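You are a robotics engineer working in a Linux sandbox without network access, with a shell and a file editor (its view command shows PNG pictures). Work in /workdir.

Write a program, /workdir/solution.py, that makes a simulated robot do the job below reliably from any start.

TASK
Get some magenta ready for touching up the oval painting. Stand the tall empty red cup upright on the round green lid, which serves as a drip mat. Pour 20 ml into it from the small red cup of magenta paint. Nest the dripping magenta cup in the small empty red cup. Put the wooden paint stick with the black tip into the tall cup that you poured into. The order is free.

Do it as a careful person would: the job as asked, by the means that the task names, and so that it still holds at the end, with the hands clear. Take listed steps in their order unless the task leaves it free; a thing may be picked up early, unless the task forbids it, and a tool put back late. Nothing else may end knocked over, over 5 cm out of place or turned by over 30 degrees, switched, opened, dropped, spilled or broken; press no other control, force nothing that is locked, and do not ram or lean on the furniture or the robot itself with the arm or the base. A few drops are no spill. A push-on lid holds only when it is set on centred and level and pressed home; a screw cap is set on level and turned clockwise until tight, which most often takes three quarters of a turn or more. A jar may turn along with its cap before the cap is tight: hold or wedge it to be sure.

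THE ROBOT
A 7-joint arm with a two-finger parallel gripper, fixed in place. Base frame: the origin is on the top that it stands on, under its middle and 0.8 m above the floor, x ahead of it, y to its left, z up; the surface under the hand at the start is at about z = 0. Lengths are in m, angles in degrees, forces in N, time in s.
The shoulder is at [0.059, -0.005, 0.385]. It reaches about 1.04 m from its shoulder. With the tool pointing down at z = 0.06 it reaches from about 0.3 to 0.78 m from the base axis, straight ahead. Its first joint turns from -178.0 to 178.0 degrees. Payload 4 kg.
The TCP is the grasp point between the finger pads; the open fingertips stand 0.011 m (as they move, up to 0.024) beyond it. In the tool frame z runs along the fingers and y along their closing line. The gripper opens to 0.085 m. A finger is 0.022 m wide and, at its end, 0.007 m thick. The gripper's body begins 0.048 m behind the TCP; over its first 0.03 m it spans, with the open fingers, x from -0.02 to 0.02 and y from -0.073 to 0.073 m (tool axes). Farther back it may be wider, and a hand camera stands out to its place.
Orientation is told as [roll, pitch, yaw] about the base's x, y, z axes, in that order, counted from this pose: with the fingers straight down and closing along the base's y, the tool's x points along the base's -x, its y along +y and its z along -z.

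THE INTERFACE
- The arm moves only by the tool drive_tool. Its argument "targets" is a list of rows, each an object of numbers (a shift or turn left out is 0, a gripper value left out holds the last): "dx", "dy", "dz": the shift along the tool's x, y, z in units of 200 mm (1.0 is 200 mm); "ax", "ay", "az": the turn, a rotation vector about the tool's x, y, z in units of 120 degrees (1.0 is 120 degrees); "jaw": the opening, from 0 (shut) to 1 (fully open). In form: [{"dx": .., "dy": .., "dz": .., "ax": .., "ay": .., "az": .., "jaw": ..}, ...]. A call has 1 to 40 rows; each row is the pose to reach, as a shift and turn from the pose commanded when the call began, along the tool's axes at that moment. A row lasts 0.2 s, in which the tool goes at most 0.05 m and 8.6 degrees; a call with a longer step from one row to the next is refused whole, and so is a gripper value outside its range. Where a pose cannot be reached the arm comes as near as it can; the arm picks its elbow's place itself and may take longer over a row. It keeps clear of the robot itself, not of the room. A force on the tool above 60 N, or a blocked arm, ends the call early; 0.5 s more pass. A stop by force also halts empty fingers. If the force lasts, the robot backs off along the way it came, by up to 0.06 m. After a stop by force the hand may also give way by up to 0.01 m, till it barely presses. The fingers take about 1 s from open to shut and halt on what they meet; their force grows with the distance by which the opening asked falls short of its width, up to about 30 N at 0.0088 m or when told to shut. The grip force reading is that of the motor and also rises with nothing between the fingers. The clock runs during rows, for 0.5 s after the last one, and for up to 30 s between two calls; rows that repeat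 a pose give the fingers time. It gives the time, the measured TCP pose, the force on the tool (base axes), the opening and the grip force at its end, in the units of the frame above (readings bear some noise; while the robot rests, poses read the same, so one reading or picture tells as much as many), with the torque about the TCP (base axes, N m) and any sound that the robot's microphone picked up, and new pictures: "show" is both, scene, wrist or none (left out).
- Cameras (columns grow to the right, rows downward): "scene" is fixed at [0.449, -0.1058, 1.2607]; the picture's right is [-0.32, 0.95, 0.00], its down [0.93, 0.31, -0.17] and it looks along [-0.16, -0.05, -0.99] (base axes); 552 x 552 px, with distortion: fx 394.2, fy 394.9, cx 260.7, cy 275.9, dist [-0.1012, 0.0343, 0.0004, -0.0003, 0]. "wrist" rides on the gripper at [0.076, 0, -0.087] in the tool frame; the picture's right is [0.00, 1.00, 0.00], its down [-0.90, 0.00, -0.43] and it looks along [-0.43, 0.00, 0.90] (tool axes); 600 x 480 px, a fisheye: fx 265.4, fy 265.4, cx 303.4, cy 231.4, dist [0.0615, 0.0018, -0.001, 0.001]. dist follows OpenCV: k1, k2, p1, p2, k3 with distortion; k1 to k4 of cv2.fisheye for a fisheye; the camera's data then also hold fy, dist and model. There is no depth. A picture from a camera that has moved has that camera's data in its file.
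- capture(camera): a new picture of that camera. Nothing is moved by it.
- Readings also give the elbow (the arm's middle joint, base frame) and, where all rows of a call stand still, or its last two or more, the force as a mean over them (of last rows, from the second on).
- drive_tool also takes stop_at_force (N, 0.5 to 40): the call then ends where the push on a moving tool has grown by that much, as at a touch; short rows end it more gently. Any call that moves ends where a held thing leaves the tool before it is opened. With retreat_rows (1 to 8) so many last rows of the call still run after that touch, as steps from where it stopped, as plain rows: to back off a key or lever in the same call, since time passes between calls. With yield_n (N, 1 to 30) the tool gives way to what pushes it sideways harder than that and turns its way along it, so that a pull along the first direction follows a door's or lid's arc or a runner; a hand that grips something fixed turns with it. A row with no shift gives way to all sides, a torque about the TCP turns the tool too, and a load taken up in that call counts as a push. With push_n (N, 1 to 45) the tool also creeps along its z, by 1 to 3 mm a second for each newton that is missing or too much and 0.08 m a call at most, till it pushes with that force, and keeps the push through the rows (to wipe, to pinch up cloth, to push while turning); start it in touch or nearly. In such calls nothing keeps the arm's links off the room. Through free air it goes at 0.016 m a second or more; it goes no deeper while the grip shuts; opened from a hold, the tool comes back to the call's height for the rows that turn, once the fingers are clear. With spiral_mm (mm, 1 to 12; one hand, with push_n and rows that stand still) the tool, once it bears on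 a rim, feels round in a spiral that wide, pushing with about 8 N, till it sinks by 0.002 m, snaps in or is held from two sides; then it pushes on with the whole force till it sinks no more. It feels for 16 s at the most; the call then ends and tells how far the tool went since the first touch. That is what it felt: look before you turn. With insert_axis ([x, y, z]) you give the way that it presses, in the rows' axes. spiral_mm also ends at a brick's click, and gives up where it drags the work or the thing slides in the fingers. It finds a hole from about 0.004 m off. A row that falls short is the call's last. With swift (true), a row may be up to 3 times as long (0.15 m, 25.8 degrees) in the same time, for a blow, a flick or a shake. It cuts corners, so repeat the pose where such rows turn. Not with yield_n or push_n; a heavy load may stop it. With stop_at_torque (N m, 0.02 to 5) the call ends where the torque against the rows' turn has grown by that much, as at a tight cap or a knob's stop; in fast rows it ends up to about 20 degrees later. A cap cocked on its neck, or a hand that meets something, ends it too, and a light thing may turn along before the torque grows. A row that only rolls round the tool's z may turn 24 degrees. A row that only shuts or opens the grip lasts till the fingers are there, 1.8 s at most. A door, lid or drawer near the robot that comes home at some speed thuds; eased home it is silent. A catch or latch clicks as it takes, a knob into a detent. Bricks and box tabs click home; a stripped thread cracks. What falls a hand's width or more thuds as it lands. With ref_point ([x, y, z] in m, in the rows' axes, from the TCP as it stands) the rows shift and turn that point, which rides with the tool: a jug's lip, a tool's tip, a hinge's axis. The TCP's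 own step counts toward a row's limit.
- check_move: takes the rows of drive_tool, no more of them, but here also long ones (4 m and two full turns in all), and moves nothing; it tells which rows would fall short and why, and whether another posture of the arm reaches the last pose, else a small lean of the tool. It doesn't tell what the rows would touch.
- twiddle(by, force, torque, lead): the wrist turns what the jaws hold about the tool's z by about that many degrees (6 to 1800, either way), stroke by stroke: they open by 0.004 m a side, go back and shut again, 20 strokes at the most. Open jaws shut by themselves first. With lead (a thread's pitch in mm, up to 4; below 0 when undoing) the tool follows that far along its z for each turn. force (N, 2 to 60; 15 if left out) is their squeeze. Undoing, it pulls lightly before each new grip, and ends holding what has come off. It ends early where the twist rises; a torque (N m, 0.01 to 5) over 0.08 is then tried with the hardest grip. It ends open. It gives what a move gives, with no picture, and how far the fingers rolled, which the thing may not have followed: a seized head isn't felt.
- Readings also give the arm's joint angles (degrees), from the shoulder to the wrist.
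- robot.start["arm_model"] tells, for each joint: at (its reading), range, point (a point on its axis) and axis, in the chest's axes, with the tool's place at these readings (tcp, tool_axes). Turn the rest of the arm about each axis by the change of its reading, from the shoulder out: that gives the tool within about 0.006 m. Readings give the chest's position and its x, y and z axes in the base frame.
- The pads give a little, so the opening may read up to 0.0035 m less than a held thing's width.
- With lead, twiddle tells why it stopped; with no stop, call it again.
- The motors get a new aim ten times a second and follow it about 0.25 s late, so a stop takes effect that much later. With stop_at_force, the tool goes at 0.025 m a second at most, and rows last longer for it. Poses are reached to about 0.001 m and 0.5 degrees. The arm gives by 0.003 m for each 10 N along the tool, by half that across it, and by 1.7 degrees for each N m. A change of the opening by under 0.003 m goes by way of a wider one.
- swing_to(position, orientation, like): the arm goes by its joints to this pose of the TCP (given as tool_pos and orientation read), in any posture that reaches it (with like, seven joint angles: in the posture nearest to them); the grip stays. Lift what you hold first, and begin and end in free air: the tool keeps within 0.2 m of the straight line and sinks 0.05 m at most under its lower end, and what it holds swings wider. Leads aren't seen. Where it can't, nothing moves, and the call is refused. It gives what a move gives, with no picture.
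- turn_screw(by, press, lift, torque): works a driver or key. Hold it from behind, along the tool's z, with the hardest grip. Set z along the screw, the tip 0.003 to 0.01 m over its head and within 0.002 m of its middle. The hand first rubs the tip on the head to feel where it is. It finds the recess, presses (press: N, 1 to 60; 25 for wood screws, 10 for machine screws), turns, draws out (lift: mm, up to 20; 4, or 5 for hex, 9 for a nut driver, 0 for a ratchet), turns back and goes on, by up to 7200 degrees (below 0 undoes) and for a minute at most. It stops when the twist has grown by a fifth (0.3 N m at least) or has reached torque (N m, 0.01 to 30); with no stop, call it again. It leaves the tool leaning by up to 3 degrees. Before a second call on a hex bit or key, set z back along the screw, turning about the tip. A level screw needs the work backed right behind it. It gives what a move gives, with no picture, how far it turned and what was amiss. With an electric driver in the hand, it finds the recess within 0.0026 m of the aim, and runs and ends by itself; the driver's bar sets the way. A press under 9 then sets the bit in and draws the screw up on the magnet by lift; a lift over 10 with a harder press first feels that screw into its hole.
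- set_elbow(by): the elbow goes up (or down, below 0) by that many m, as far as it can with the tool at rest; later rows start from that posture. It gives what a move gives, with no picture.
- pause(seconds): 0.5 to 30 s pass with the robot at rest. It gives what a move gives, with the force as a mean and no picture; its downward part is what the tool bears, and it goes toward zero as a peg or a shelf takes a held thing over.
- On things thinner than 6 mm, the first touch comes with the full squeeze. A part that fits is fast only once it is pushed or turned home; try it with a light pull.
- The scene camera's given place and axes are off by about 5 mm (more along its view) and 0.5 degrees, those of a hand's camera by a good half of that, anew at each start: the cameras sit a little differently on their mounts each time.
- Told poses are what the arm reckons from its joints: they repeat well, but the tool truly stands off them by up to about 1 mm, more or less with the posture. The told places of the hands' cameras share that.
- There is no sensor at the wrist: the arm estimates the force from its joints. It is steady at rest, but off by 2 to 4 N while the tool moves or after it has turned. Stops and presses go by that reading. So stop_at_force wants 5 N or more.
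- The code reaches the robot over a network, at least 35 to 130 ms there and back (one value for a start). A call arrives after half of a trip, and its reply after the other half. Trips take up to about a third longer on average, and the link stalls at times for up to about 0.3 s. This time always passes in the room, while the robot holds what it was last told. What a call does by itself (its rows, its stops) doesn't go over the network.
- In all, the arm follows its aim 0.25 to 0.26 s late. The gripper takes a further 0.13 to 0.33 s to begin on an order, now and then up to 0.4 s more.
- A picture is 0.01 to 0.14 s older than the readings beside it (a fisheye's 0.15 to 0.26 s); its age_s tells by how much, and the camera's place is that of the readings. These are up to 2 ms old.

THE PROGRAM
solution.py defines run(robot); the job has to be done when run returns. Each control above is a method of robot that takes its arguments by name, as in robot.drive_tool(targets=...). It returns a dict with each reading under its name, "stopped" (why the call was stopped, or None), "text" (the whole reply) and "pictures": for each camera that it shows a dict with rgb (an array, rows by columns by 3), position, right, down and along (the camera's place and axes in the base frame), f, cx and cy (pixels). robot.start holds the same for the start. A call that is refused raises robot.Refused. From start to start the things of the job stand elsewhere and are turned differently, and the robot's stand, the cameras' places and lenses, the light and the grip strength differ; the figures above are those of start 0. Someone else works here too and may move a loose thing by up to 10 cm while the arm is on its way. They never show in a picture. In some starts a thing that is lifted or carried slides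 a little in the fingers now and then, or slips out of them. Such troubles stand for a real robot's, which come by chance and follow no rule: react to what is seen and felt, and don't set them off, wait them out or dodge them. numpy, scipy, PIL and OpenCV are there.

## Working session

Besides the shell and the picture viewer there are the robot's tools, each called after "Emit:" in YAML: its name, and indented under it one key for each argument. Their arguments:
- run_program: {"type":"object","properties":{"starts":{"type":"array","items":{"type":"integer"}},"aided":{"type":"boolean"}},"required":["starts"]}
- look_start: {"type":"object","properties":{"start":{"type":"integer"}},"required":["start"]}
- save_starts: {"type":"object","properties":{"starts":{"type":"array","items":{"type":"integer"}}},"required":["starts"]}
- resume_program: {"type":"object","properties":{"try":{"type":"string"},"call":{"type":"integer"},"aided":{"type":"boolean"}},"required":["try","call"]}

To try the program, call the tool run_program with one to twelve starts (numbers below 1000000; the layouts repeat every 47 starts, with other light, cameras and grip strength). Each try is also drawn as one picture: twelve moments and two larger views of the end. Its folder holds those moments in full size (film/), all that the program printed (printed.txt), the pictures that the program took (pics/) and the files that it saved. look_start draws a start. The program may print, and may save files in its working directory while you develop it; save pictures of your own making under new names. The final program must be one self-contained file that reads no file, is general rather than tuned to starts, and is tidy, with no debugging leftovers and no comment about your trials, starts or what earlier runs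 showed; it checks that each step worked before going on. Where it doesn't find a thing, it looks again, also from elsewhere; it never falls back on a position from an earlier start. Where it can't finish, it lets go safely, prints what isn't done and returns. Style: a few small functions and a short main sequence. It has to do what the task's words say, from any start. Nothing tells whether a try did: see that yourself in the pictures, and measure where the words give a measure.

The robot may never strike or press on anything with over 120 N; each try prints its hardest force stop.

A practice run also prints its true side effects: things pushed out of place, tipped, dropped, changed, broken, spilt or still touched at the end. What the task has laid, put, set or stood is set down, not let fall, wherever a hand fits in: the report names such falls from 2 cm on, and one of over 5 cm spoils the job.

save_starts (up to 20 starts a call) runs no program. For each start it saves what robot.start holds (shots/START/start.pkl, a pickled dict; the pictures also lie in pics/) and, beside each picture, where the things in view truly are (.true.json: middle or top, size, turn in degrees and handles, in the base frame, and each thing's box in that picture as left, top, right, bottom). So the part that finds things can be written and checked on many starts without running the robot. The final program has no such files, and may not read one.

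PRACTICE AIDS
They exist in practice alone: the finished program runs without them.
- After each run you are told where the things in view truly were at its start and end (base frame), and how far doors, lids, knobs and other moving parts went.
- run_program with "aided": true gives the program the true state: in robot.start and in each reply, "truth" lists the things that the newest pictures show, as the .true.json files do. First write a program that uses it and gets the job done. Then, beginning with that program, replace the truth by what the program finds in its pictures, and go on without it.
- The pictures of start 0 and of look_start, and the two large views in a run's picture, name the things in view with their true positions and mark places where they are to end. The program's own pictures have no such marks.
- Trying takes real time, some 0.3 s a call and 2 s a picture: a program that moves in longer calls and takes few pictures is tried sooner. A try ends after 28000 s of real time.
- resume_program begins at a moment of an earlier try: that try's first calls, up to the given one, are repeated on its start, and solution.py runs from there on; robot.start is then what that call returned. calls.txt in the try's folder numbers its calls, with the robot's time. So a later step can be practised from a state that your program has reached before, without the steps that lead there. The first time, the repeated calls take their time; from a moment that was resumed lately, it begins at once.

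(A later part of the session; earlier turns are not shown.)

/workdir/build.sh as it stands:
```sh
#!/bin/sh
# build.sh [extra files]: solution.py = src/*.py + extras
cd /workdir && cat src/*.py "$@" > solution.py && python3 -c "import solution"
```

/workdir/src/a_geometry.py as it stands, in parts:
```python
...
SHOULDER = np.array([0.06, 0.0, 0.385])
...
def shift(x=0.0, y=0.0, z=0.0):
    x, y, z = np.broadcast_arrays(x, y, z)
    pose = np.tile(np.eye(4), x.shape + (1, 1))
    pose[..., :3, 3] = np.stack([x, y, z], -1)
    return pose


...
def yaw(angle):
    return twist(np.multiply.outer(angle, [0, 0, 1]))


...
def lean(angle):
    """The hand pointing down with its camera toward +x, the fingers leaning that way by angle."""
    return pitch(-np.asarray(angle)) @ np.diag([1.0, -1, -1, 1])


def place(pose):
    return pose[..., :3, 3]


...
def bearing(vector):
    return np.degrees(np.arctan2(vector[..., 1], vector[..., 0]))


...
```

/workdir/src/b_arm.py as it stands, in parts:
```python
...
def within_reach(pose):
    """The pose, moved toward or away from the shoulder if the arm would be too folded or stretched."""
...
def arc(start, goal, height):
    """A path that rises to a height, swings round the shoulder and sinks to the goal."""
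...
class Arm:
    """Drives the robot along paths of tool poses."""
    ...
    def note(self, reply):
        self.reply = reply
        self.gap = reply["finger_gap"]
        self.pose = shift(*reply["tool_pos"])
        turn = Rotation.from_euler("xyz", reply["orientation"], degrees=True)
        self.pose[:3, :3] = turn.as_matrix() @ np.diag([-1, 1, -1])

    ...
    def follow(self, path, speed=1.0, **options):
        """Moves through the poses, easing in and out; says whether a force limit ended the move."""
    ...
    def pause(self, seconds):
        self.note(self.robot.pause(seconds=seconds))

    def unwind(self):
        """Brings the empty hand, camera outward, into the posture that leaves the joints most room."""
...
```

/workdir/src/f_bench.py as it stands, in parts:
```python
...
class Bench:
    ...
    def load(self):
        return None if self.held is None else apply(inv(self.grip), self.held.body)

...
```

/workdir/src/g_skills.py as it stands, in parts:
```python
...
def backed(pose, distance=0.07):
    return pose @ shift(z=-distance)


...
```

```bash
cd /workdir
cat > p_e.py <<'E'
import json
def tr(r,n): return [t for t in r['truth'] if t['name']==n][0]
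J=lambda w,**k: dict(jaw=w/85,**k)
def ramp(ws): return [J(w,dx=.0015*(i+1)*7/len(ws)) for i,w in enumerate(ws)]
C={'ctl':dict(),'pre50':dict(op=50.5),'ramp3':dict(rows=ramp(np.arange(61,42.9,-3))),'ramp.5':dict(op=52,rows=ramp(np.arange(51.5,42.9,-.5))),
   'tilt0':dict(tilt=0),'44.3':dict(rows=[J(44.3)]),'45.2':dict(rows=[J(45.2)]),'42':dict(rows=[J(42)]),'stopf':dict(kw=dict(stop_at_force=20)),
   'relax':dict(rows=[J(40,dx=.005),J(40,dx=.01),J(43.5,dx=.015)]),'yield':dict(kw=dict(yield_n=10)),'rise':dict(rows=[J(43,dz=-.005*(i+1)) for i in range(4)])}
def run(robot):
    a=Arm(robot);a.unwind();name='cup of magenta paint';H=.048;h0=-45
    rng=np.random.default_rng(int(robot.start['pictures']['scene']['f']*10))
    a.note(robot.drive_tool(targets=[J(64)]))
    r=robot.capture(camera='scene');c=np.array(tr(r,name)['centre'])*[1,1,0]
    a.follow(arc(a.pose,shift(*c)@yaw(h0)@shift(0,0,H+.07)@lean(20),.3));r=robot.capture(camera='wrist')
    c0=np.array(tr(r,name)['centre'])*[1,1,0];out=[]
    try:
      for i in range(156):
        k=list(C)[i%len(C)];q=C[k]
        t=tr(r,name);c=np.array(t['centre'])*[1,1,0]
        if norm(c-c0)>.04: c0=c;a.follow([shift(z=.06)@a.pose,shift(*(c-place(a.pose))[:2],.06)@a.pose])
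        back=np.clip((yaw(-h0)[:3,:3]@(c0-c))[1],-.001,.001)
        h=(rng.uniform(-6,6)+t['yaw']-h0+18)%36-18
        a.follow([shift(*c)@yaw(h0+h)@shift(rng.uniform(-.001,.001),rng.uniform(-.0005,.0005)+back,H)@lean(q.get('tilt',20))],.8)
        if 'op' in q: robot.drive_tool(targets=[J(q['op'])])
        t0=robot.pause(seconds=.5)['t']
        S=[robot.drive_tool(targets=q.get('rows',[J(43)]),**q.get('kw',{}))]+[robot.pause(seconds=.5) for _ in range(2)]
        r=robot.drive_tool(targets=[J(64)]);a.note(r)
        out.append(dict(k=k,t=[s['t']-t0 for s in S],g=[s['finger_gap']*1e3 for s in S],f=[s['gripper_force'] for s in S],c=any('crack' in s['text'] for s in S+[r])))
    except Exception as e: print(repr(e))
    json.dump(out,open('out.json','w'))
E
cat > an3.py <<'E'
import json,glob,sys,numpy as np,collections
R=collections.defaultdict(list)
for f in sorted(glob.glob(f'runs/{sys.argv[1]}_*/out.json')):
    o=json.load(open(f));print(f,len(o),'cracks at',[i for i,p in enumerate(o) if p['c']])
    for p in o: R[p['k']].append(p)
for k,o in R.items():
    t=np.array([p['t'][0] for p in o]);m=np.percentile(t,30)
    ev=[p for p in o if p['t'][0]>m+.95 or np.ptp(p['g'])>.9 or np.ptp(p['f'])>4]
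    print('%-7s n %d events %d  dt'%(k,len(o),len(ev)),np.percentile(t,[0,50,80,100]).round(1),'G %.1f F %.1f'%(np.median([p['g'][-1] for p in o]),np.median([p['f'][-1] for p in o])))
    for p in ev[:int(sys.argv[2])]: print('        ',*['%.1f:%.1f/%.1f'%x for x in zip(p['t'],p['g'],p['f'])])
E
./build.sh p_e.py
```

```text
(no output)
```

Emit:
run_program:
  starts: [32,385,9,244]
  aided: true

```text
start 32: the program ran to its end; ended at 1284 s after 967 calls; force stops 0; side effects: none; picture: runs/032_start32/film.png
truly, at the start (base frame, m): mixing cup middle [0.146, -0.536, 0.043], turned -161.0 degrees; tub lid middle [0.762, 0.012, 0.005], turned -2.0 degrees; cup of magenta paint middle [0.419, -0.329, 0.024], turned 118.0 degrees; spare paint cup middle [0.264, -0.096, 0.024], turned -2.0 degrees; paint stick middle [0.492, 0.106, 0.001], turned 116.0 degrees; cup of black paint middle [0.305, -0.185, 0.043], turned 180.0 degrees; oval painting middle [0.682, -0.273, 0.063], turned 165.0 degrees; cup of purple paint middle [0.32, -0.295, 0.024], turned 111.0 degrees
truly, at the end (base frame, m): mixing cup middle [0.146, -0.536, 0.043], turned -161.0 degrees; tub lid middle [0.762, 0.012, 0.005], turned -2.0 degrees; cup of magenta paint middle [0.435, -0.347, 0.024], turned 113.0 degrees; spare paint cup middle [0.264, -0.096, 0.024], turned -2.0 degrees; paint stick middle [0.492, 0.106, 0.001], turned 116.0 degrees; cup of yellow paint middle [0.325, -0.385, 0.024], turned 110.0 degrees; yoghurt pot middle [0.593, -0.29, 0.03], turned -40.0 degrees; yoghurt pot middle [0.583, -0.473, 0.03], turned -37.0 degrees; cup of black paint middle [0.305, -0.185, 0.043], turned 180.0 degrees; sponge middle [0.31, -0.524, 0.016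]; oval painting middle [0.682, -0.273, 0.063], turned 165.0 degrees; yoghurt pot middle [0.697, -0.541, 0.03], turned 26.0 degrees; kitchen scale middle [0.13, -0.24, 0.009], turned 180.0 degrees; stick pot middle [0.31, -0.65, 0.049], turned 180.0 degrees; stir stick middle [0.489, -0.676, 0.001], turned 175.0 degrees; stir stick middle [0.453, -0.68, 0.001], turned 180.0 degrees

start 385: the program ran to its end; ended at 1321 s after 967 calls; force stops 0; side effects: none; picture: runs/032_start385/film.png
truly, at the start (base frame, m): mixing cup middle [0.12, -0.488, 0.043], turned -16.0 degrees; tub lid middle [0.734, 0.009, 0.005], turned -146.0 degrees; cup of magenta paint middle [0.446, -0.406, 0.024], turned -32.0 degrees; spare paint cup middle [0.444, -0.225, 0.024], turned 49.0 degrees; paint stick middle [0.563, -0.004, 0.001], turned 142.0 degrees; cup of yellow paint middle [0.325, -0.385, 0.024], turned 110.0 degrees; cup of purple paint middle [0.32, -0.295, 0.024], turned 111.0 degrees; cup of black paint middle [0.305, -0.185, 0.043], turned -180.0 degrees; yoghurt pot middle [0.583, -0.472, 0.03], turned -37.0 degrees; sponge middle [0.311, -0.524, 0.016]; oval painting middle [0.682, -0.272, 0.063], turned 165.0 degrees; stick pot middle [0.31, -0.65, 0.049], turned 180.0 degrees
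truly, at the end (base frame, m): mixing cup middle [0.12, -0.488, 0.043], turned -16.0 degrees; tub lid middle [0.734, 0.009, 0.005], turned -146.0 degrees; cup of magenta paint middle [0.471, -0.432, 0.024], turned -28.0 degrees; spare paint cup middle [0.444, -0.225, 0.024], turned 49.0 degrees; paint stick middle [0.563, -0.004, 0.001], turned 142.0 degrees; yoghurt pot middle [0.583, -0.472, 0.03], turned -37.0 degrees; sponge middle [0.311, -0.524, 0.016]; yoghurt pot middle [0.593, -0.29, 0.03], turned -40.0 degrees; cup of purple paint middle [0.32, -0.295, 0.024], turned 111.0 degrees; stir stick middle [0.489, -0.676, 0.001], turned 175.0 degrees; stir stick middle [0.525, -0.672, 0.001], turned -179.0 degrees; yoghurt pot middle [0.697, -0.541, 0.03], turned 26.0 degrees; stir stick middle [0.453, -0.68, 0.001], turned 180.0 degrees; oval painting middle [0.682, -0.272, 0.063], turned 165.0 degrees; stick pot middle [0.31, -0.65, 0.049], turned 180.0 degrees; cup of black paint middle [0.305, -0.185, 0.043], turned -180.0 degrees

start 9: the program ran to its end; ended at 1301 s after 967 calls; force stops 0; side effects: none; picture: runs/032_start9/film.png
truly, at the start (base frame, m): mixing cup middle [0.12, -0.488, 0.043], turned -16.0 degrees; tub lid middle [0.734, 0.009, 0.005], turned -146.0 degrees; cup of magenta paint middle [0.446, -0.406, 0.024], turned -32.0 degrees; spare paint cup middle [0.444, -0.225, 0.024], turned 49.0 degrees; paint stick middle [0.563, -0.004, 0.001], turned 142.0 degrees; oval painting middle [0.682, -0.273, 0.063], turned 165.0 degrees; cup of black paint middle [0.305, -0.185, 0.043], turned 180.0 degrees; cup of purple paint middle [0.32, -0.295, 0.024], turned 111.0 degrees; cup of yellow paint middle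 [0.325, -0.385, 0.024], turned 110.0 degrees; yoghurt pot middle [0.583, -0.473, 0.03], turned -37.0 degrees
truly, at the end (base frame, m): mixing cup middle [0.12, -0.488, 0.043], turned -16.0 degrees; tub lid middle [0.734, 0.009, 0.005], turned -146.0 degrees; cup of magenta paint middle [0.47, -0.431, 0.024], turned -22.0 degrees; spare paint cup middle [0.444, -0.225, 0.024], turned 49.0 degrees; paint stick middle [0.563, -0.004, 0.001], turned 142.0 degrees; yoghurt pot middle [0.583, -0.473, 0.03], turned -37.0 degrees; cup of yellow paint middle [0.325, -0.385, 0.024], turned 110.0 degrees; yoghurt pot middle [0.593, -0.29, 0.03], turned -40.0 degrees; sponge middle [0.31, -0.524, 0.016]; stir stick middle [0.489, -0.676, 0.001], turned 175.0 degrees; yoghurt pot middle [0.697, -0.541, 0.03], turned 26.0 degrees; stir stick middle [0.525, -0.672, 0.001], turned -179.0 degrees; stir stick middle [0.453, -0.68, 0.001], turned 180.0 degrees; oval painting middle [0.682, -0.273, 0.063], turned 165.0 degrees; stick pot middle [0.31, -0.65, 0.049], turned 180.0 degrees; cup of black paint middle [0.305, -0.185, 0.043], turned 180.0 degrees

start 244: the program ran to its end; ended at 1267 s after 967 calls; force stops 0; side effects: none; picture: runs/032_start244/film.png
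truly, at the start (base frame, m): mixing cup middle [0.12, -0.488, 0.043], turned -16.0 degrees; tub lid middle [0.734, 0.009, 0.005], turned -146.0 degrees; cup of magenta paint middle [0.446, -0.406, 0.024], turned -32.0 degrees; spare paint cup middle [0.444, -0.225, 0.024], turned 49.0 degrees; paint stick middle [0.563, -0.004, 0.001], turned 142.0 degrees; cup of yellow paint middle [0.325, -0.385, 0.024], turned 110.0 degrees; small spray bottle trigger middle [-0.05, -0.299, 0.18], turned to -0.0 degrees (shut 0.0, open 20.0); cup of purple paint middle [0.32, -0.295, 0.024], turned 111.0 degrees; medium pump middle [-0.01, -0.6, 0.196], slid to -0.0 (shut 0.0, open 0.013); cup of black paint middle [0.305, -0.185, 0.043], turned -180.0 degrees; sponge middle [0.311, -0.524, 0.016]; kitchen roll middle [0.15, -0.685, 0.115], turned -180.0 degrees; kitchen scale middle [0.13, -0.24, 0.009], turned 180.0 degrees; small spray bottle middle [-0.05, -0.33, 0.112], turned -90.0 degrees
truly, at the end (base frame, m): mixing cup middle [0.12, -0.488, 0.043], turned -16.0 degrees; tub lid middle [0.734, 0.009, 0.005], turned -146.0 degrees; cup of magenta paint middle [0.459, -0.418, 0.024], turned -37.0 degrees; spare paint cup middle [0.444, -0.225, 0.024], turned 49.0 degrees; paint stick middle [0.563, -0.004, 0.001], turned 142.0 degrees; yoghurt pot middle [0.583, -0.472, 0.03], turned -37.0 degrees; cup of yellow paint middle [0.325, -0.385, 0.024], turned 110.0 degrees; sponge middle [0.311, -0.524, 0.016]; yoghurt pot middle [0.593, -0.29, 0.03], turned -40.0 degrees; stir stick middle [0.489, -0.676, 0.001], turned 175.0 degrees; stir stick middle [0.453, -0.68, 0.001], turned 180.0 degrees; oval painting middle [0.682, -0.272, 0.063], turned 165.0 degrees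; stir stick middle [0.525, -0.672, 0.001], turned -179.0 degrees; yoghurt pot middle [0.697, -0.541, 0.03], turned 26.0 degrees; stick pot middle [0.31, -0.65, 0.049], turned 180.0 degrees; cup of black paint middle [0.305, -0.185, 0.043], turned -180.0 degrees
truly, parts that move: small spray bottle trigger turns from 0 (shut) to 20 (open) degrees: -0 at the start, -0 to -0 on the way, -0 at the end; medium pump slides from 0 (shut) to 13 (open) mm: -0 at the start, -0 to -0 on the way, -0 at the end
```

```bash
cd /workdir; python3 an3.py 032 4
```

```text
runs/032_start244/out.json 156 cracks at []
runs/032_start32/out.json 156 cracks at []
runs/032_start385/out.json 156 cracks at []
runs/032_start9/out.json 156 cracks at []
ctl     n 52 events 13  dt [1.1 1.4 1.6 2.6] G 44.4 F 3.5
         1.1:44.4/11.9 2.2:57.7/0.9 3.3:44.7/5.3
         2.4:44.1/3.5 3.5:44.1/1.6 4.6:44.1/1.5
         1.2:42.3/24.1 2.3:44.1/2.5 3.4:44.1/1.8
         1.1:42.8/20.1 2.2:44.4/3.6 3.2:43.9/2.5
pre50   n 52 events 12  dt [0.9 1.2 1.5 2.5] G 44.4 F 3.9
         2.2:44.1/2.8 3.3:44.1/2.8 4.4:44.1/2.3
         1.0:43.9/11.8 2.0:45.6/0.1 3.1:43.9/3.6
         1.2:42.8/22.5 2.2:45.6/0.5 3.3:44.4/1.8
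         2.3:44.4/2.5 3.3:44.4/2.3 4.4:44.4/2.5
ramp3   n 52 events 10  dt [2.1 2.4 2.7 3.6] G 44.4 F 4.0
         3.0:57.6/0.0 4.1:43.9/0.7 5.1:43.9/1.3
         2.4:43.9/10.4 3.5:43.9/0.1 4.6:44.5/4.5
         2.4:44.5/7.0 3.5:49.7/0.0 4.6:44.5/10.2
         2.3:44.0/9.4 3.4:44.4/2.3 4.5:58.0/0.6
ramp.5  n 52 events 15  dt [5.1 6.5 7.  7.8] G 44.4 F 3.7
         5.9:42.3/23.9 7.0:44.1/1.4 8.1:44.1/1.4
         7.2:42.0/26.5 8.3:44.1/2.3 9.4:44.1/2.4
         7.3:45.2/0.1 8.3:44.1/0.9 9.6:44.1/2.0
         7.8:44.4/4.5 8.8:44.4/4.0 9.9:44.4/3.9
tilt0   n 52 events 9  dt [1.1 1.4 1.6 2.5] G 44.4 F 3.3
         2.5:44.4/5.1 3.5:44.4/5.2 4.6:44.4/5.0
         1.2:43.7/13.9 2.2:43.9/2.5 3.3:44.4/1.9
         2.3:43.9/2.0 3.4:43.9/1.7 4.5:43.9/1.0
         2.4:44.4/2.9 3.4:43.2/21.6 4.5:46.4/0.8
44.3    n 52 events 3  dt [1.1 1.3 1.4 2.6] G 44.9 F 0.9
         2.2:45.2/2.2 3.3:45.2/1.4 4.3:45.2/2.3
         2.6:45.6/2.1 3.7:48.4/0.1 4.8:45.6/1.4
         1.1:44.8/8.4 2.2:46.8/0.1 3.3:45.2/2.2
45.2    n 52 events 0  dt [1.1 1.2 1.4 1.4] G 45.6 F 0.1
42      n 52 events 7  dt [1.1 1.4 1.9 3.4] G 44.1 F 6.4
         1.4:41.2/30.0 2.5:43.5/4.3 3.6:43.2/2.8
         3.4:43.9/7.6 4.4:43.9/6.9 5.5:43.9/7.8
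         1.6:42.4/10.7 2.7:43.2/4.2 3.8:43.2/4.1
         1.2:43.2/6.3 2.2:41.5/33.3 3.3:49.9/1.7
stopf   n 52 events 10  dt [1.1 1.4 1.7 2.5] G 44.4 F 3.7
         1.4:42.3/20.1 2.5:44.1/1.9 3.6:44.1/1.7
         1.9:44.1/16.8 3.0:44.7/4.3 4.1:44.7/2.8
         2.1:42.9/21.0 3.2:45.2/0.1 4.5:44.1/2.4
         2.4:43.9/2.7 3.5:43.9/2.6 4.5:43.9/3.0
relax   n 52 events 6  dt [1.6 1.7 1.7 2.2] G 44.4 F 2.2
         1.7:55.2/0.1 2.7:42.4/28.7 3.8:44.9/1.2
         1.9:44.5/7.4 3.1:45.2/3.4 4.2:45.2/3.2
         1.8:44.8/10.8 2.8:45.6/4.8 3.9:44.8/5.5
         2.1:43.2/0.1 3.2:44.8/7.3 4.2:56.8/0.1
yield   n 52 events 13  dt [1.1 1.4 1.9 3. ] G 44.4 F 3.6
         1.2:44.1/10.0 2.3:56.3/0.8 3.4:44.1/2.5
         2.5:44.1/3.0 3.5:44.1/3.2 4.6:44.1/3.0
         2.4:43.9/1.8 3.4:43.9/1.9 4.5:43.9/1.7
         1.4:42.4/26.0 2.5:44.5/4.2 3.6:44.5/3.7
rise    n 52 events 9  dt [1.3 1.4 1.4 2.4] G 44.4 F 3.4
         1.3:42.0/28.6 2.4:43.9/0.9 3.4:43.9/1.8
         2.4:44.5/3.9 3.5:44.5/3.5 4.6:44.5/4.1
         1.4:42.4/24.5 2.5:44.5/4.0 3.6:44.5/3.7
         1.4:42.4/26.4 2.5:44.5/4.4 3.6:44.5/3.6
```

```bash
cd /workdir
cat > p_f.py <<'E'
import json
def tr(r,n): return [t for t in r['truth'] if t['name']==n][0]
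def run(robot):
    a=Arm(robot);a.unwind();name='mixing cup'
    rng=np.random.default_rng(int(robot.start['pictures']['scene']['f']*10))
    r=robot.capture(camera='scene');c=np.array(tr(r,name)['centre'])*[1,1,0];h0=bearing(c-SHOULDER);far=norm(c[:2])>.7
    a.follow(arc(a.pose,within_reach(shift(*c)@yaw(h0)@shift(0,0,.17)@lean(50 if far else 25)),.3));r=robot.capture(camera='wrist')
    out=[];L=open('log.txt','w')
    def st(r):
        t=tr(r,name);d=(inv(yaw(h))@shift(*(np.array(t['centre'])-r['tool_pos'])))[:3,3]*1e3
        return '%.1f/%.1f u%.0f z%.0f t%.0f'%(r['finger_gap']*1e3,r['gripper_force'],d[0],d[2],t['tilt'])
    def go(p,s):
        try: a.follow(p,s);return ''
        except Trouble as e:
            if 'left' not in str(e): raise
            return 'LEFT '+go(p[-1:],s)
    try:
      for i in range(14):
        t=tr(r,name);c=np.array(t['centre'])*[1,1,0]
        h=h0+rng.uniform(-12,12);tilt=rng.uniform(48,57) if far else rng.uniform(28,42);w=rng.choice([.064,.0655]);zc=.05 if w<.065 else .055
        e=rng.uniform(-.003,.003,2)
        g=shift(*c)@yaw(h)@shift(e[0]-.0035,e[1],zc)@lean(tilt)@shift(-.011,0,-.005)
        a.follow([backed(g,.06),g],.4);t0=a.reply['t']
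        r=robot.drive_tool(targets=[{'jaw':w/.085}]);dt=r['t']-t0;a.note(r);a.pause(.5);S=[st(a.reply)]
        S.append(go([shift(z=.05)@g],.2)+st(a.reply));a.pause(4);S.append(st(a.reply))
        up=a.pose;S.append(go([shift(z=.05)@up@shift(0,.05,-.04),shift(z=.05)@up@shift(0,-.05,-.04),up],.6)+st(a.reply))
        if i<3: robot.capture(camera='wrist')
        x=go([g],.15);r=robot.drive_tool(targets=[{'jaw':1}]);a.note(r);a.follow([backed(g,.06)],.4);r=a.reply
        d=(inv(yaw(h))@shift(*(np.array(tr(r,name)['centre'])-c)))[:3,3]*1e3
        print('T%.0f w%.1f rel%2.0f e%2.0f dt%.1f'%(tilt,w*1e3,(h-t['yaw'])%36,e[0]*1e3,dt),*S,x+'end %.0f %.0f %.0f'%tuple(d),sep=' | ',file=L)
        if tr(r,name)['tilt']>5: break
    except Exception as e: print(repr(e))
    L.close()
E
./build.sh p_f.py
```

```text
(no output)
```

Emit:
run_program:
  starts: [32,9,3,45]
  aided: true

```text
start 32: the program ran to its end; ended at 311 s after 133 calls; force stops 0; side effects: none; picture: runs/033_start32/film.png
truly, at the start (base frame, m): mixing cup middle [0.146, -0.536, 0.043], turned -161.0 degrees; tub lid middle [0.762, 0.012, 0.005], turned -2.0 degrees; cup of magenta paint middle [0.419, -0.329, 0.024], turned 118.0 degrees; spare paint cup middle [0.264, -0.096, 0.024], turned -2.0 degrees; paint stick middle [0.492, 0.106, 0.001], turned 116.0 degrees; cup of black paint middle [0.305, -0.185, 0.043], turned 180.0 degrees; oval painting middle [0.682, -0.273, 0.063], turned 165.0 degrees; cup of purple paint middle [0.32, -0.295, 0.024], turned 111.0 degrees
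truly, at the end (base frame, m): mixing cup middle [0.139, -0.546, 0.043], turned -163.0 degrees; tub lid middle [0.762, 0.012, 0.005], turned -2.0 degrees; cup of magenta paint middle [0.419, -0.329, 0.024], turned 118.0 degrees; spare paint cup middle [0.264, -0.096, 0.024], turned -2.0 degrees; paint stick middle [0.492, 0.106, 0.001], turned 116.0 degrees; kitchen roll middle [0.15, -0.685, 0.115], turned 180.0 degrees; medium jug middle [-0.01, -0.62, 0.082], turned 180.0 degrees; sponge middle [0.31, -0.524, 0.016]; medium pump middle [-0.01, -0.6, 0.196], slid to -0.0 (shut 0.0, open 0.013); cup of yellow paint middle [0.325, -0.385, 0.024], turned 110.0 degrees; stick pot middle [0.31, -0.65, 0.049], turned 180.0 degrees; small spray bottle middle [-0.05, -0.33, 0.112], turned -90.0 degrees; kitchen scale middle [0.13, -0.24, 0.009], turned 180.0 degrees; cup of purple paint middle [0.32, -0.295, 0.024], turned 111.0 degrees; kitchen scale tare button middle [0.075, -0.154, 0.019], slid to -0.0 (shut 0.0, open 0.002); cup of black paint middle [0.305, -0.185, 0.043], turned 180.0 degrees
truly, parts that move: medium pump slides from 0 (shut) to 13 (open) mm: -0 at the start, -0 to -0 on the way, -0 at the end; small spray bottle trigger turns from 0 (shut) to 20 (open) degrees: -0 at the start, -0 to -0 on the way, -0 at the end; kitchen scale tare button slides from 0 (shut) to 2 (open) mm: -0 at the start, -0 to -0 on the way, -0 at the end; dial turns from 0 (shut) to 355 (open) degrees: 0 at the start, 0 to 0 on the way, 0 at the end

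start 9: the program ran to its end; ended at 312 s after 133 calls; force stops 0; side effects: none; picture: runs/033_start9/film.png
truly, at the start (base frame, m): mixing cup middle [0.12, -0.488, 0.043], turned -16.0 degrees; tub lid middle [0.734, 0.009, 0.005], turned -146.0 degrees; cup of magenta paint middle [0.446, -0.406, 0.024], turned -32.0 degrees; spare paint cup middle [0.444, -0.225, 0.024], turned 49.0 degrees; paint stick middle [0.563, -0.004, 0.001], turned 142.0 degrees; oval painting middle [0.682, -0.273, 0.063], turned 165.0 degrees; cup of black paint middle [0.305, -0.185, 0.043], turned 180.0 degrees; cup of purple paint middle [0.32, -0.295, 0.024], turned 111.0 degrees; cup of yellow paint middle [0.325, -0.385, 0.024], turned 110.0 degrees; yoghurt pot middle [0.583, -0.473, 0.03], turned -37.0 degrees
truly, at the end (base frame, m): mixing cup middle [0.124, -0.491, 0.043], turned -20.0 degrees; tub lid middle [0.734, 0.009, 0.005], turned -146.0 degrees; cup of magenta paint middle [0.446, -0.406, 0.024], turned -32.0 degrees; spare paint cup middle [0.444, -0.225, 0.024], turned 49.0 degrees; paint stick middle [0.563, -0.004, 0.001], turned 142.0 degrees; small spray bottle middle [-0.05, -0.33, 0.112], turned -90.0 degrees; sponge middle [0.31, -0.524, 0.016]; medium jug middle [-0.01, -0.62, 0.082], turned 180.0 degrees; medium pump middle [-0.01, -0.6, 0.196], slid to -0.0 (shut 0.0, open 0.013); cup of yellow paint middle [0.325, -0.385, 0.024], turned 110.0 degrees; kitchen scale middle [0.13, -0.24, 0.009], turned 180.0 degrees; kitchen roll middle [0.15, -0.685, 0.115], turned 180.0 degrees; cup of purple paint middle [0.32, -0.295, 0.024], turned 111.0 degrees; stick pot middle [0.31, -0.65, 0.049], turned 180.0 degrees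; kitchen scale tare button middle [0.075, -0.154, 0.019], slid to -0.0 (shut 0.0, open 0.002); dial middle [-0.04, -0.18, 0.048], turned to 0.0 degrees (shut 0.0, open 355.0)
truly, parts that move: medium pump slides from 0 (shut) to 13 (open) mm: -0 at the start, -0 to -0 on the way, -0 at the end; small spray bottle trigger turns from 0 (shut) to 20 (open) degrees: -0 at the start, -0 to -0 on the way, -0 at the end; dial turns from 0 (shut) to 355 (open) degrees: 0 at the start, 0 to 0 on the way, 0 at the end; kitchen scale tare button slides from 0 (shut) to 2 (open) mm: -0 at the start, -0 to -0 on the way, -0 at the end

start 3: the program ran to its end; ended at 311 s after 133 calls; force stops 0; side effects: none; picture: runs/033_start3/film.png
truly, at the start (base frame, m): mixing cup middle [0.826, -0.184, 0.043], turned -114.0 degrees; tub lid middle [0.25, -0.368, 0.005], turned -147.0 degrees; cup of magenta paint middle [0.573, 0.016, 0.024], turned 69.0 degrees; spare paint cup middle [0.458, -0.384, 0.024], turned 163.0 degrees; paint stick middle [0.32, -0.309, 0.001], turned -123.0 degrees; cup of black paint middle [0.516, -0.254, 0.043], turned -45.0 degrees; cup of purple paint middle [0.583, -0.166, 0.024], turned -114.0 degrees; oval painting middle [0.311, 0.074, 0.063], turned -60.0 degrees; cup of yellow paint middle [0.644, -0.099, 0.024], turned -115.0 degrees
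truly, at the end (base frame, m): mixing cup middle [0.834, -0.181, 0.043], turned -111.0 degrees; tub lid middle [0.25, -0.368, 0.005], turned -147.0 degrees; spare paint cup middle [0.458, -0.384, 0.024], turned 163.0 degrees; paint stick middle [0.32, -0.309, 0.001], turned -123.0 degrees; cup of yellow paint middle [0.644, -0.099, 0.024], turned -115.0 degrees; sponge middle [0.752, -0.011, 0.016]; cup of purple paint middle [0.583, -0.166, 0.024], turned -114.0 degrees; kitchen scale middle [0.679, -0.339, 0.009], turned -45.0 degrees; stick pot middle [0.841, 0.078, 0.049], turned -45.0 degrees; kitchen roll middle [0.979, -0.01, 0.115], turned -45.0 degrees; small spray bottle middle [0.87, -0.403, 0.112], turned 45.0 degrees; medium jug middle [1.047, -0.169, 0.082], turned -45.0 degrees; cup of black paint middle [0.516, -0.254, 0.043], turned -45.0 degrees; medium pump middle [1.033, -0.183, 0.196], slid to -0.0 (shut 0.0, open 0.013); small spray bottle trigger middle [0.848, -0.424, 0.18], turned to -0.0 degrees (shut 0.0, open 20.0); kitchen scale tare button middle [0.657, -0.439, 0.019], slid to -0.0 (shut 0.0, open 0.002)
truly, parts that move: medium pump slides from 0 (shut) to 13 (open) mm: -0 at the start, -0 to -0 on the way, -0 at the end; kitchen scale tare button slides from 0 (shut) to 2 (open) mm: -0 at the start, -0 to -0 on the way, -0 at the end; small spray bottle trigger turns from 0 (shut) to 20 (open) degrees: -0 at the start, -0 to -0 on the way, -0 at the end

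start 45: the program ran to its end; ended at 313 s after 133 calls; force stops 0; side effects: none; picture: runs/033_start45/film.png
truly, at the start (base frame, m): mixing cup middle [0.826, -0.181, 0.043], turned 158.0 degrees; tub lid middle [0.257, -0.148, 0.005], turned 62.0 degrees; cup of magenta paint middle [0.639, 0.067, 0.024], turned -129.0 degrees; spare paint cup middle [0.472, -0.326, 0.024], turned -99.0 degrees; paint stick middle [0.424, -0.434, 0.001], turned -131.0 degrees
truly, at the end (base frame, m): mixing cup middle [0.829, -0.19, 0.043], turned 163.0 degrees; tub lid middle [0.257, -0.148, 0.005], turned 62.0 degrees; cup of magenta paint middle [0.639, 0.067, 0.024], turned -129.0 degrees; spare paint cup middle [0.472, -0.326, 0.024], turned -99.0 degrees; paint stick middle [0.424, -0.434, 0.001], turned -131.0 degrees; cup of yellow paint middle [0.644, -0.099, 0.024], turned -115.0 degrees; sponge middle [0.752, -0.011, 0.016]; cup of purple paint middle [0.583, -0.166, 0.024], turned -114.0 degrees; kitchen scale middle [0.679, -0.339, 0.009], turned -45.0 degrees; small spray bottle middle [0.87, -0.403, 0.112], turned 45.0 degrees; stick pot middle [0.841, 0.078, 0.049], turned -45.0 degrees; cup of black paint middle [0.516, -0.254, 0.043], turned -45.0 degrees; kitchen roll middle [0.979, -0.01, 0.115], turned -45.0 degrees; medium jug middle [1.047, -0.169, 0.082], turned -45.0 degrees; small spray bottle trigger middle [0.848, -0.424, 0.18], turned to -0.0 degrees (shut 0.0, open 20.0); medium pump middle [1.033, -0.183, 0.196], slid to -0.0 (shut 0.0, open 0.013)
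truly, parts that move: medium pump slides from 0 (shut) to 13 (open) mm: -0 at the start, -0 to -0 on the way, -0 at the end; small spray bottle trigger turns from 0 (shut) to 20 (open) degrees: -0 at the start, -0 to -0 on the way, -0 at the end; kitchen scale tare button slides from 0 (shut) to 2 (open) mm: -0 at the start, -0 to -0 on the way, -0 at the end
```

```bash
cd /workdir; for s in 32 9 3 45; do echo $s; cat runs/033_start$s/log.txt; done
```

```text
32
T29 w65.5 rel18 e 2 dt1.1 | 66.5/0.1 u14 z-11 t0 | 66.5/0.0 u15 z-22 t1 | 66.5/0.5 u14 z-22 t1 | 66.5/0.4 u14 z-22 t1 | end 1 -3 43
T31 w64.0 rel15 e-1 dt1.4 | 64.3/0.1 u17 z-6 t0 | 64.3/0.1 u17 z-18 t0 | 64.3/0.7 u17 z-17 t0 | 64.3/0.1 u17 z-18 t0 | end 1 -1 43
T38 w65.5 rel 3 e 1 dt1.2 | 66.5/0.1 u14 z-9 t0 | 66.5/0.2 u14 z-22 t1 | 66.5/0.4 u14 z-22 t1 | 66.5/0.1 u14 z-23 t1 | end -0 -2 43
T42 w64.0 rel 7 e 3 dt1.1 | 64.3/0.1 u12 z-3 t0 | 64.3/0.1 u13 z-15 t1 | 64.3/0.2 u13 z-14 t1 | 64.3/0.3 u13 z-14 t1 | end 1 -0 43
T31 w64.0 rel 0 e-1 dt1.4 | 64.0/0.0 u16 z-5 t0 | 64.3/0.6 u17 z-15 t0 | 64.3/0.7 u17 z-16 t1 | 64.3/0.3 u17 z-16 t1 | end -0 -1 43
T42 w64.0 rel34 e-3 dt1.3 | 64.0/0.0 u18 z-4 t0 | 64.3/0.1 u17 z-18 t1 | 64.3/0.1 u17 z-18 t1 | 64.3/0.1 u17 z-18 t1 | end 0 -1 43
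T40 w65.5 rel 2 e-0 dt1.2 | 66.0/0.0 u16 z-9 t0 | 66.5/0.2 u16 z-24 t1 | 66.5/0.2 u16 z-25 t1 | 66.5/0.5 u15 z-25 t1 | end 0 2 43
T36 w65.5 rel33 e-2 dt1.2 | 66.0/0.2 u17 z-9 t0 | 66.5/0.0 u17 z-27 t1 | 66.5/0.4 u17 z-27 t1 | 66.5/0.3 u17 z-27 t1 | end 0 -1 43
T41 w64.0 rel 2 e-3 dt1.2 | 64.0/0.0 u18 z-4 t0 | 64.3/0.1 u18 z-18 t1 | 64.3/0.6 u17 z-19 t1 | 64.3/0.0 u18 z-19 t1 | end 0 2 43
T29 w64.0 rel14 e 2 dt1.3 | 64.3/0.8 u14 z-6 t0 | 64.3/0.5 u15 z-15 t0 | 64.3/0.8 u15 z-15 t0 | 64.3/0.9 u15 z-15 t0 | end 1 -2 43
T33 w65.5 rel19 e-3 dt1.2 | 66.0/0.1 u19 z-11 t0 | 66.0/0.1 u20 z-32 t1 | 66.0/0.1 u20 z-32 t1 | 66.5/0.7 u19 z-32 t2 | end 3 1 43
T35 w65.5 rel17 e 1 dt1.2 | 66.0/0.1 u15 z-9 t0 | 66.0/0.1 u15 z-20 t0 | 66.0/0.0 u15 z-20 t0 | 66.5/0.5 u15 z-19 t1 | end 1 -3 43
T40 w64.0 rel36 e 2 dt1.2 | 64.0/0.0 u13 z-4 t0 | 64.0/0.3 u13 z-12 t1 | 64.0/0.5 u13 z-13 t1 | 64.3/0.2 u13 z-13 t0 | end -0 1 43
T31 w64.0 rel 5 e-1 dt1.3 | 64.0/0.1 u16 z-5 t0 | 64.0/0.5 u17 z-15 t1 | 64.0/0.2 u16 z-16 t2 | 64.0/0.4 u16 z-16 t2 | end 1 -2 43
9
T28 w64.0 rel 6 e-2 dt1.2 | 64.4/0.1 u16 z-6 t0 | 64.4/0.4 u15 z-17 t3 | 64.4/0.2 u14 z-19 t5 | 64.4/0.1 u14 z-19 t6 | end -3 0 43
T31 w64.0 rel12 e 1 dt1.4 | 64.4/0.0 u14 z-6 t0 | 64.4/0.2 u15 z-16 t0 | 64.4/0.3 u15 z-16 t0 | 64.4/0.2 u15 z-16 t1 | end 1 -1 43
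T34 w65.5 rel 5 e-2 dt1.4 | 66.4/0.0 u17 z-11 t0 | 66.4/0.5 u16 z-26 t1 | 66.4/0.2 u15 z-26 t3 | 66.4/0.1 u15 z-26 t4 | end -1 0 43
T35 w64.0 rel16 e 2 dt1.4 | 64.4/0.0 u13 z-5 t0 | 64.4/0.2 u13 z-10 t0 | 64.4/0.3 u13 z-10 t0 | 64.4/0.3 u13 z-10 t0 | end 0 0 43
T28 w64.0 rel16 e 2 dt1.3 | 64.4/0.4 u15 z-6 t0 | 64.4/0.5 u15 z-14 t1 | 64.4/0.2 u15 z-15 t1 | 64.4/0.1 u15 z-15 t1 | end 2 3 43
T37 w65.5 rel11 e-2 dt1.4 | 66.0/0.1 u17 z-9 t0 | 66.4/0.1 u18 z-26 t1 | 66.4/0.1 u18 z-27 t1 | 66.4/0.1 u17 z-27 t1 | end 0 -4 43
T35 w65.5 rel 1 e-0 dt1.1 | 66.0/0.1 u17 z-9 t0 | 66.4/0.1 u15 z-24 t1 | 66.4/0.6 u15 z-24 t1 | 66.4/0.5 u15 z-24 t2 | end 1 1 43
T35 w64.0 rel 5 e-2 dt1.2 | 64.0/0.0 u18 z-4 t0 | 64.4/0.1 u17 z-19 t1 | 64.4/0.1 u17 z-19 t1 | 64.4/0.0 u17 z-19 t3 | end 1 2 43
T33 w65.5 rel13 e 2 dt1.2 | 66.0/0.1 u14 z-10 t0 | 66.0/0.1 u14 z-22 t1 | 66.0/0.1 u14 z-23 t1 | 66.4/0.1 u14 z-23 t1 | end 0 1 43
T36 w65.5 rel11 e-3 dt1.4 | 66.0/0.2 u18 z-9 t0 | 66.0/0.3 u19 z-29 t0 | 66.0/0.3 u19 z-29 t0 | 66.0/0.8 u19 z-29 t1 | end 1 1 43
T36 w64.0 rel 6 e-0 dt1.4 | 64.0/0.1 u15 z-4 t0 | 64.0/0.2 u14 z-16 t1 | 64.0/0.2 u14 z-16 t1 | 64.0/0.2 u15 z-16 t3 | end 1 -3 43
T33 w65.5 rel 5 e 2 dt1.5 | 66.0/0.0 u13 z-11 t0 | 66.0/0.3 u12 z-21 t2 | 66.0/0.3 u11 z-22 t3 | 66.0/0.1 u12 z-23 t4 | end -1 1 43
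T42 w65.5 rel 4 e-1 dt1.1 | 66.0/0.1 u16 z-8 t0 | 66.0/0.0 u16 z-24 t0 | 66.0/0.0 u16 z-24 t0 | 66.0/0.1 u15 z-24 t1 | end 1 1 43
T29 w64.0 rel 1 e 1 dt1.4 | 64.0/0.0 u15 z-5 t0 | 64.0/0.6 u15 z-10 t1 | 64.0/0.6 u15 z-11 t1 | 64.0/0.1 u14 z-11 t2 | end -0 2 43
3
T51 w65.5 rel26 e-1 dt1.4 | 66.5/0.0 u15 z-7 t0 | 66.5/0.0 u15 z-22 t0 | 66.5/0.0 u15 z-21 t0 | 66.5/0.5 u15 z-22 t0 | end 0 0 43
T52 w65.5 rel 5 e-2 dt1.3 | 66.0/0.1 u16 z-6 t0 | 66.5/0.5 u16 z-25 t0 | 66.5/0.3 u16 z-25 t0 | 66.5/0.3 u15 z-26 t1 | end 0 0 43
T56 w65.5 rel34 e 1 dt1.4 | 66.0/0.0 u13 z-5 t0 | 66.5/0.3 u13 z-23 t0 | 66.5/0.4 u13 z-24 t0 | 66.5/0.3 u12 z-24 t1 | end 0 0 43
T49 w65.5 rel 0 e-3 dt1.2 | 66.0/0.0 u17 z-6 t0 | 66.5/0.4 u17 z-26 t1 | 66.5/0.4 u17 z-27 t1 | 66.5/0.1 u17 z-26 t1 | end 1 -2 43
T50 w65.5 rel 2 e 2 dt1.1 | 66.0/0.1 u12 z-7 t0 | 66.5/0.5 u12 z-22 t0 | 66.5/0.1 u12 z-22 t1 | 66.5/0.1 u12 z-22 t1 | end 1 0 43
T52 w64.0 rel24 e-0 dt1.3 | 63.9/0.0 u14 z-1 t0 | 63.9/0.1 u15 z-9 t0 | 63.9/0.4 u15 z-9 t0 | 64.4/0.2 u15 z-9 t0 | end 0 2 43
T56 w65.5 rel16 e-1 dt1.3 | 66.0/0.0 u15 z-6 t0 | 66.0/0.2 u14 z-16 t1 | 66.0/0.5 u14 z-16 t1 | 66.0/0.3 u15 z-16 t1 | end 1 -0 43
T57 w64.0 rel19 e-3 dt1.4 | 63.9/0.0 u16 z-0 t0 | 63.9/0.0 u17 z-8 t0 | 63.9/0.0 u17 z-8 t0 | 63.9/0.4 u17 z-8 t0 | end 1 3 43
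T50 w65.5 rel35 e-1 dt1.1 | 66.0/0.0 u16 z-6 t0 | 66.0/0.1 u15 z-24 t1 | 66.0/0.1 u15 z-25 t1 | 66.0/0.3 u15 z-25 t1 | end 0 -1 43
T55 w64.0 rel21 e 3 dt1.1 | 63.9/0.1 u11 z-1 t0 | 63.9/0.0 u12 z-5 t0 | 63.9/0.1 u12 z-5 t0 | 63.9/0.1 u12 z-6 t0 | end 0 2 43
T56 w64.0 rel 0 e-1 dt1.2 | 63.9/0.0 u15 z-0 t0 | 63.9/0.5 u15 z-16 t1 | 63.9/0.8 u15 z-16 t1 | 63.9/0.4 u16 z-16 t1 | end 1 0 43
T50 w65.5 rel17 e-3 dt1.1 | 66.0/0.0 u17 z-7 t0 | 66.0/0.2 u17 z-18 t0 | 66.0/0.1 u17 z-18 t0 | 66.0/0.2 u18 z-18 t0 | end 1 -2 43
T52 w65.5 rel36 e-3 dt1.1 | 66.0/0.2 u17 z-7 t0 | 66.0/0.5 u15 z-25 t1 | 66.0/0.4 u15 z-25 t1 | 66.0/0.3 u16 z-25 t2 | end -0 3 43
T53 w64.0 rel19 e-3 dt1.3 | 63.9/0.0 u17 z-1 t0 | 63.9/0.6 u17 z-9 t1 | 63.9/0.1 u17 z-8 t1 | 63.9/0.2 u17 z-9 t1 | end 0 0 43
45
T49 w65.5 rel14 e 1 dt1.4 | 66.4/0.1 u15 z-8 t0 | 66.4/0.3 u15 z-18 t0 | 66.4/0.1 u15 z-18 t0 | 66.4/0.1 u15 z-18 t0 | end 1 -1 43
T54 w64.0 rel 8 e-0 dt1.4 | 64.0/0.0 u15 z-0 t0 | 64.4/0.1 u14 z-13 t0 | 64.4/0.1 u14 z-12 t0 | 64.4/0.1 u15 z-13 t1 | end 0 -2 43
T51 w64.0 rel34 e-2 dt1.4 | 64.0/0.1 u18 z-1 t0 | 64.4/0.2 u16 z-17 t1 | 64.4/0.3 u16 z-18 t1 | 64.4/0.4 u16 z-18 t1 | end 1 -2 43
T56 w64.0 rel 3 e 2 dt1.3 | 64.0/0.1 u12 z-0 t0 | 64.4/0.3 u12 z-14 t0 | 64.4/0.4 u12 z-14 t0 | 64.4/0.1 u12 z-14 t0 | end 1 1 43
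T52 w64.0 rel12 e 1 dt1.4 | 64.0/0.1 u14 z-2 t0 | 64.0/0.2 u14 z-9 t0 | 64.0/0.1 u14 z-9 t0 | 64.4/0.4 u13 z-10 t0 | end 1 2 43
T49 w65.5 rel 1 e-3 dt1.4 | 66.0/0.0 u17 z-7 t0 | 66.4/0.2 u16 z-26 t1 | 66.4/0.1 u16 z-26 t1 | 66.4/0.4 u17 z-26 t1 | end -0 1 43
T54 w65.5 rel13 e-2 dt1.4 | 66.0/0.2 u17 z-5 t0 | 66.0/0.4 u17 z-18 t0 | 66.0/0.1 u17 z-17 t0 | 66.0/0.3 u16 z-18 t1 | end 0 -3 43
T49 w64.0 rel16 e 1 dt1.2 | 64.0/0.2 u13 z-2 t0 | 64.0/0.2 u13 z-7 t1 | 64.0/0.3 u13 z-7 t1 | 64.0/0.2 u13 z-7 t1 | end 0 -1 43
T56 w64.0 rel34 e-1 dt1.1 | 64.0/0.0 u15 z-0 t0 | 64.0/0.0 u15 z-15 t0 | 64.0/0.3 u15 z-15 t0 | 64.0/0.2 u15 z-15 t0 | end -1 -1 43
T54 w64.0 rel32 e 3 dt1.6 | 64.0/0.0 u11 z-1 t0 | 64.0/0.2 u12 z-13 t0 | 64.0/0.0 u12 z-13 t0 | 64.0/0.3 u12 z-14 t0 | end 1 1 43
T51 w64.0 rel16 e-2 dt1.2 | 64.0/0.0 u17 z-2 t0 | 64.0/0.1 u16 z-9 t0 | 64.0/0.1 u16 z-9 t0 | 64.0/0.3 u17 z-9 t0 | end 0 0 43
T50 w65.5 rel 6 e 1 dt1.4 | 66.0/0.1 u14 z-6 t0 | 66.0/0.4 u14 z-23 t0 | 66.0/0.2 u14 z-23 t0 | 66.0/0.1 u14 z-23 t0 | end 1 -3 43
T49 w65.5 rel 3 e-2 dt1.4 | 66.0/0.1 u17 z-7 t0 | 66.0/0.2 u17 z-25 t1 | 66.0/0.9 u17 z-25 t1 | 66.0/0.0 u16 z-25 t1 | end 1 0 43
T53 w64.0 rel 3 e-3 dt1.4 | 64.0/0.1 u16 z-1 t0 | 64.0/0.0 u16 z-15 t1 | 64.0/0.2 u16 z-15 t1 | 64.0/0.6 u15 z-15 t1 | end -1 -1 43
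```

```bash
cd /workdir
python3 - <<'E'
import pickle
s=pickle.load(open('shots/0/start.pkl','rb'))
for j in s['arm_model']['joints'] if 'joints' in s['arm_model'] else s['arm_model']: print(j if isinstance(j,str) else j.get('range'))
S,T=pickle.load(open('runs/019_start9/pics.pkl','rb'));print(T['cup of magenta paint'])
P=pickle.load(open('runs/014_start73/pics.pkl','rb'));print(type(P),len(P));
p=P[0] if isinstance(P,tuple) else P
print(len(p),[ (q.get('tag')) for q in p] if isinstance(p[0],dict) else type(p[0]));print(p[0].keys())
E
sed -n '/^def run/,$p' runs/014_start73/solution.py | cut -c1-220
```

```text
at
range
point
axis
slides
tcp
tool_axes
{'name': 'cup of magenta paint', 'centre': [0.446, -0.406, 0.024], 'size': [0.048, 0.046, 0.048], 'yaw': -32.0, 'tilt': 0, 'foot_top_z': [0.0, 0.048]}
<class 'list'> 30
30 [None, None, None, None, None, None, None, None, None, None, None, None, None, None, None, None, None, None, None, None, None, None, None, None, None, None, None, None, None, None]
dict_keys(['position', 'right', 'down', 'along', 'f', 'cx', 'cy', 'fy', 'dist', 'model', 'age_s', 'rgb', 'cam', 'tool_pos', 'orientation', 'gap', 't'])
def run(robot):
    a=Arm(robot);K=Kin(robot.start)
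    tall=np.array(tr(robot.start,'mixing cup')['centre'])*[1,1,0]
    mag=np.array(tr(robot.start,'cup of magenta paint')['centre'])*[1,1,0]
    R=tool_R(-30,35)
    swing(a,K,tall+Z*.3-R[:,2]*.1,R,[-40,20,0,100,0,40,0])
    g=tall+Z*.085+R[:,2]*.014
    a.go(g-R[:,2]*.08,R,hold=2,show='wrist')
    a.go(g,R,hold=2,show='wrist')
    a.jaw(.0655/.085,show='wrist')
    a.go(g+Z*.06,R)
    s=np.array([0.27,-0.37,0.018])
    a.go(s+g-tall+Z*.05,R);a.go(s+g-tall+Z*.001,R,step=.01)
    a.jaw(1,show='wrist')
    s=np.array(tr(a.r,'mixing cup')['centre'])*[1,1,0]+Z*.018
    a.go(s+Z*.2,tool_R(-30,0),hold=2,show='wrist')
    R=tool_R(-90,20)
    a.go(mag+Z*.16-R[:,2]*.03,R,jaw=.75)
    g=mag+Z*.048
    a.go(g-R[:,2]*.06,R,hold=2,show='wrist')
    a.go(g,R,hold=2,show='wrist')
    show(a.jaw(.041/.085,show='wrist'),'grip')
    a.go(g+Z*.14,R,step=.015,hold=2,show='wrist')
    az=-80;h=hd(az)
    def P(al):
        fw=h*np.cos(np.radians(al))-Z*np.sin(np.radians(al))
        drop=min(.048*np.cos(np.radians(al)),.022/np.tan(np.radians(al+9)))
        lip=s+Z*(.085+.007+drop)-h*.012
        return lip-fw*.023,tool_R(az,20-al)
    a.go(P(0)[0]+Z*.02,P(0)[1],step=.015,turn=4)
    for al in(10,20,30,35,40,45,50,55,60,65,70):
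        r=a.go(*P(al),turn=2,hold=2,show='wrist' if al>=30 else 'none');t=tr(r,'cup of magenta paint')
        print(al,r['t'],t and t['tilt'],r['finger_gap'],r['stopped'],r['orientation'])
        if al>=30:
            robot.pause(seconds=4);a.snap()
    for al in(50,30,0): a.go(*P(al),turn=4)
    a.snap()
    a.go(s+Z*.2-h*.08,tool_R(az,0),step=.015,turn=3,hold=2,show='both')
    a.save()
```

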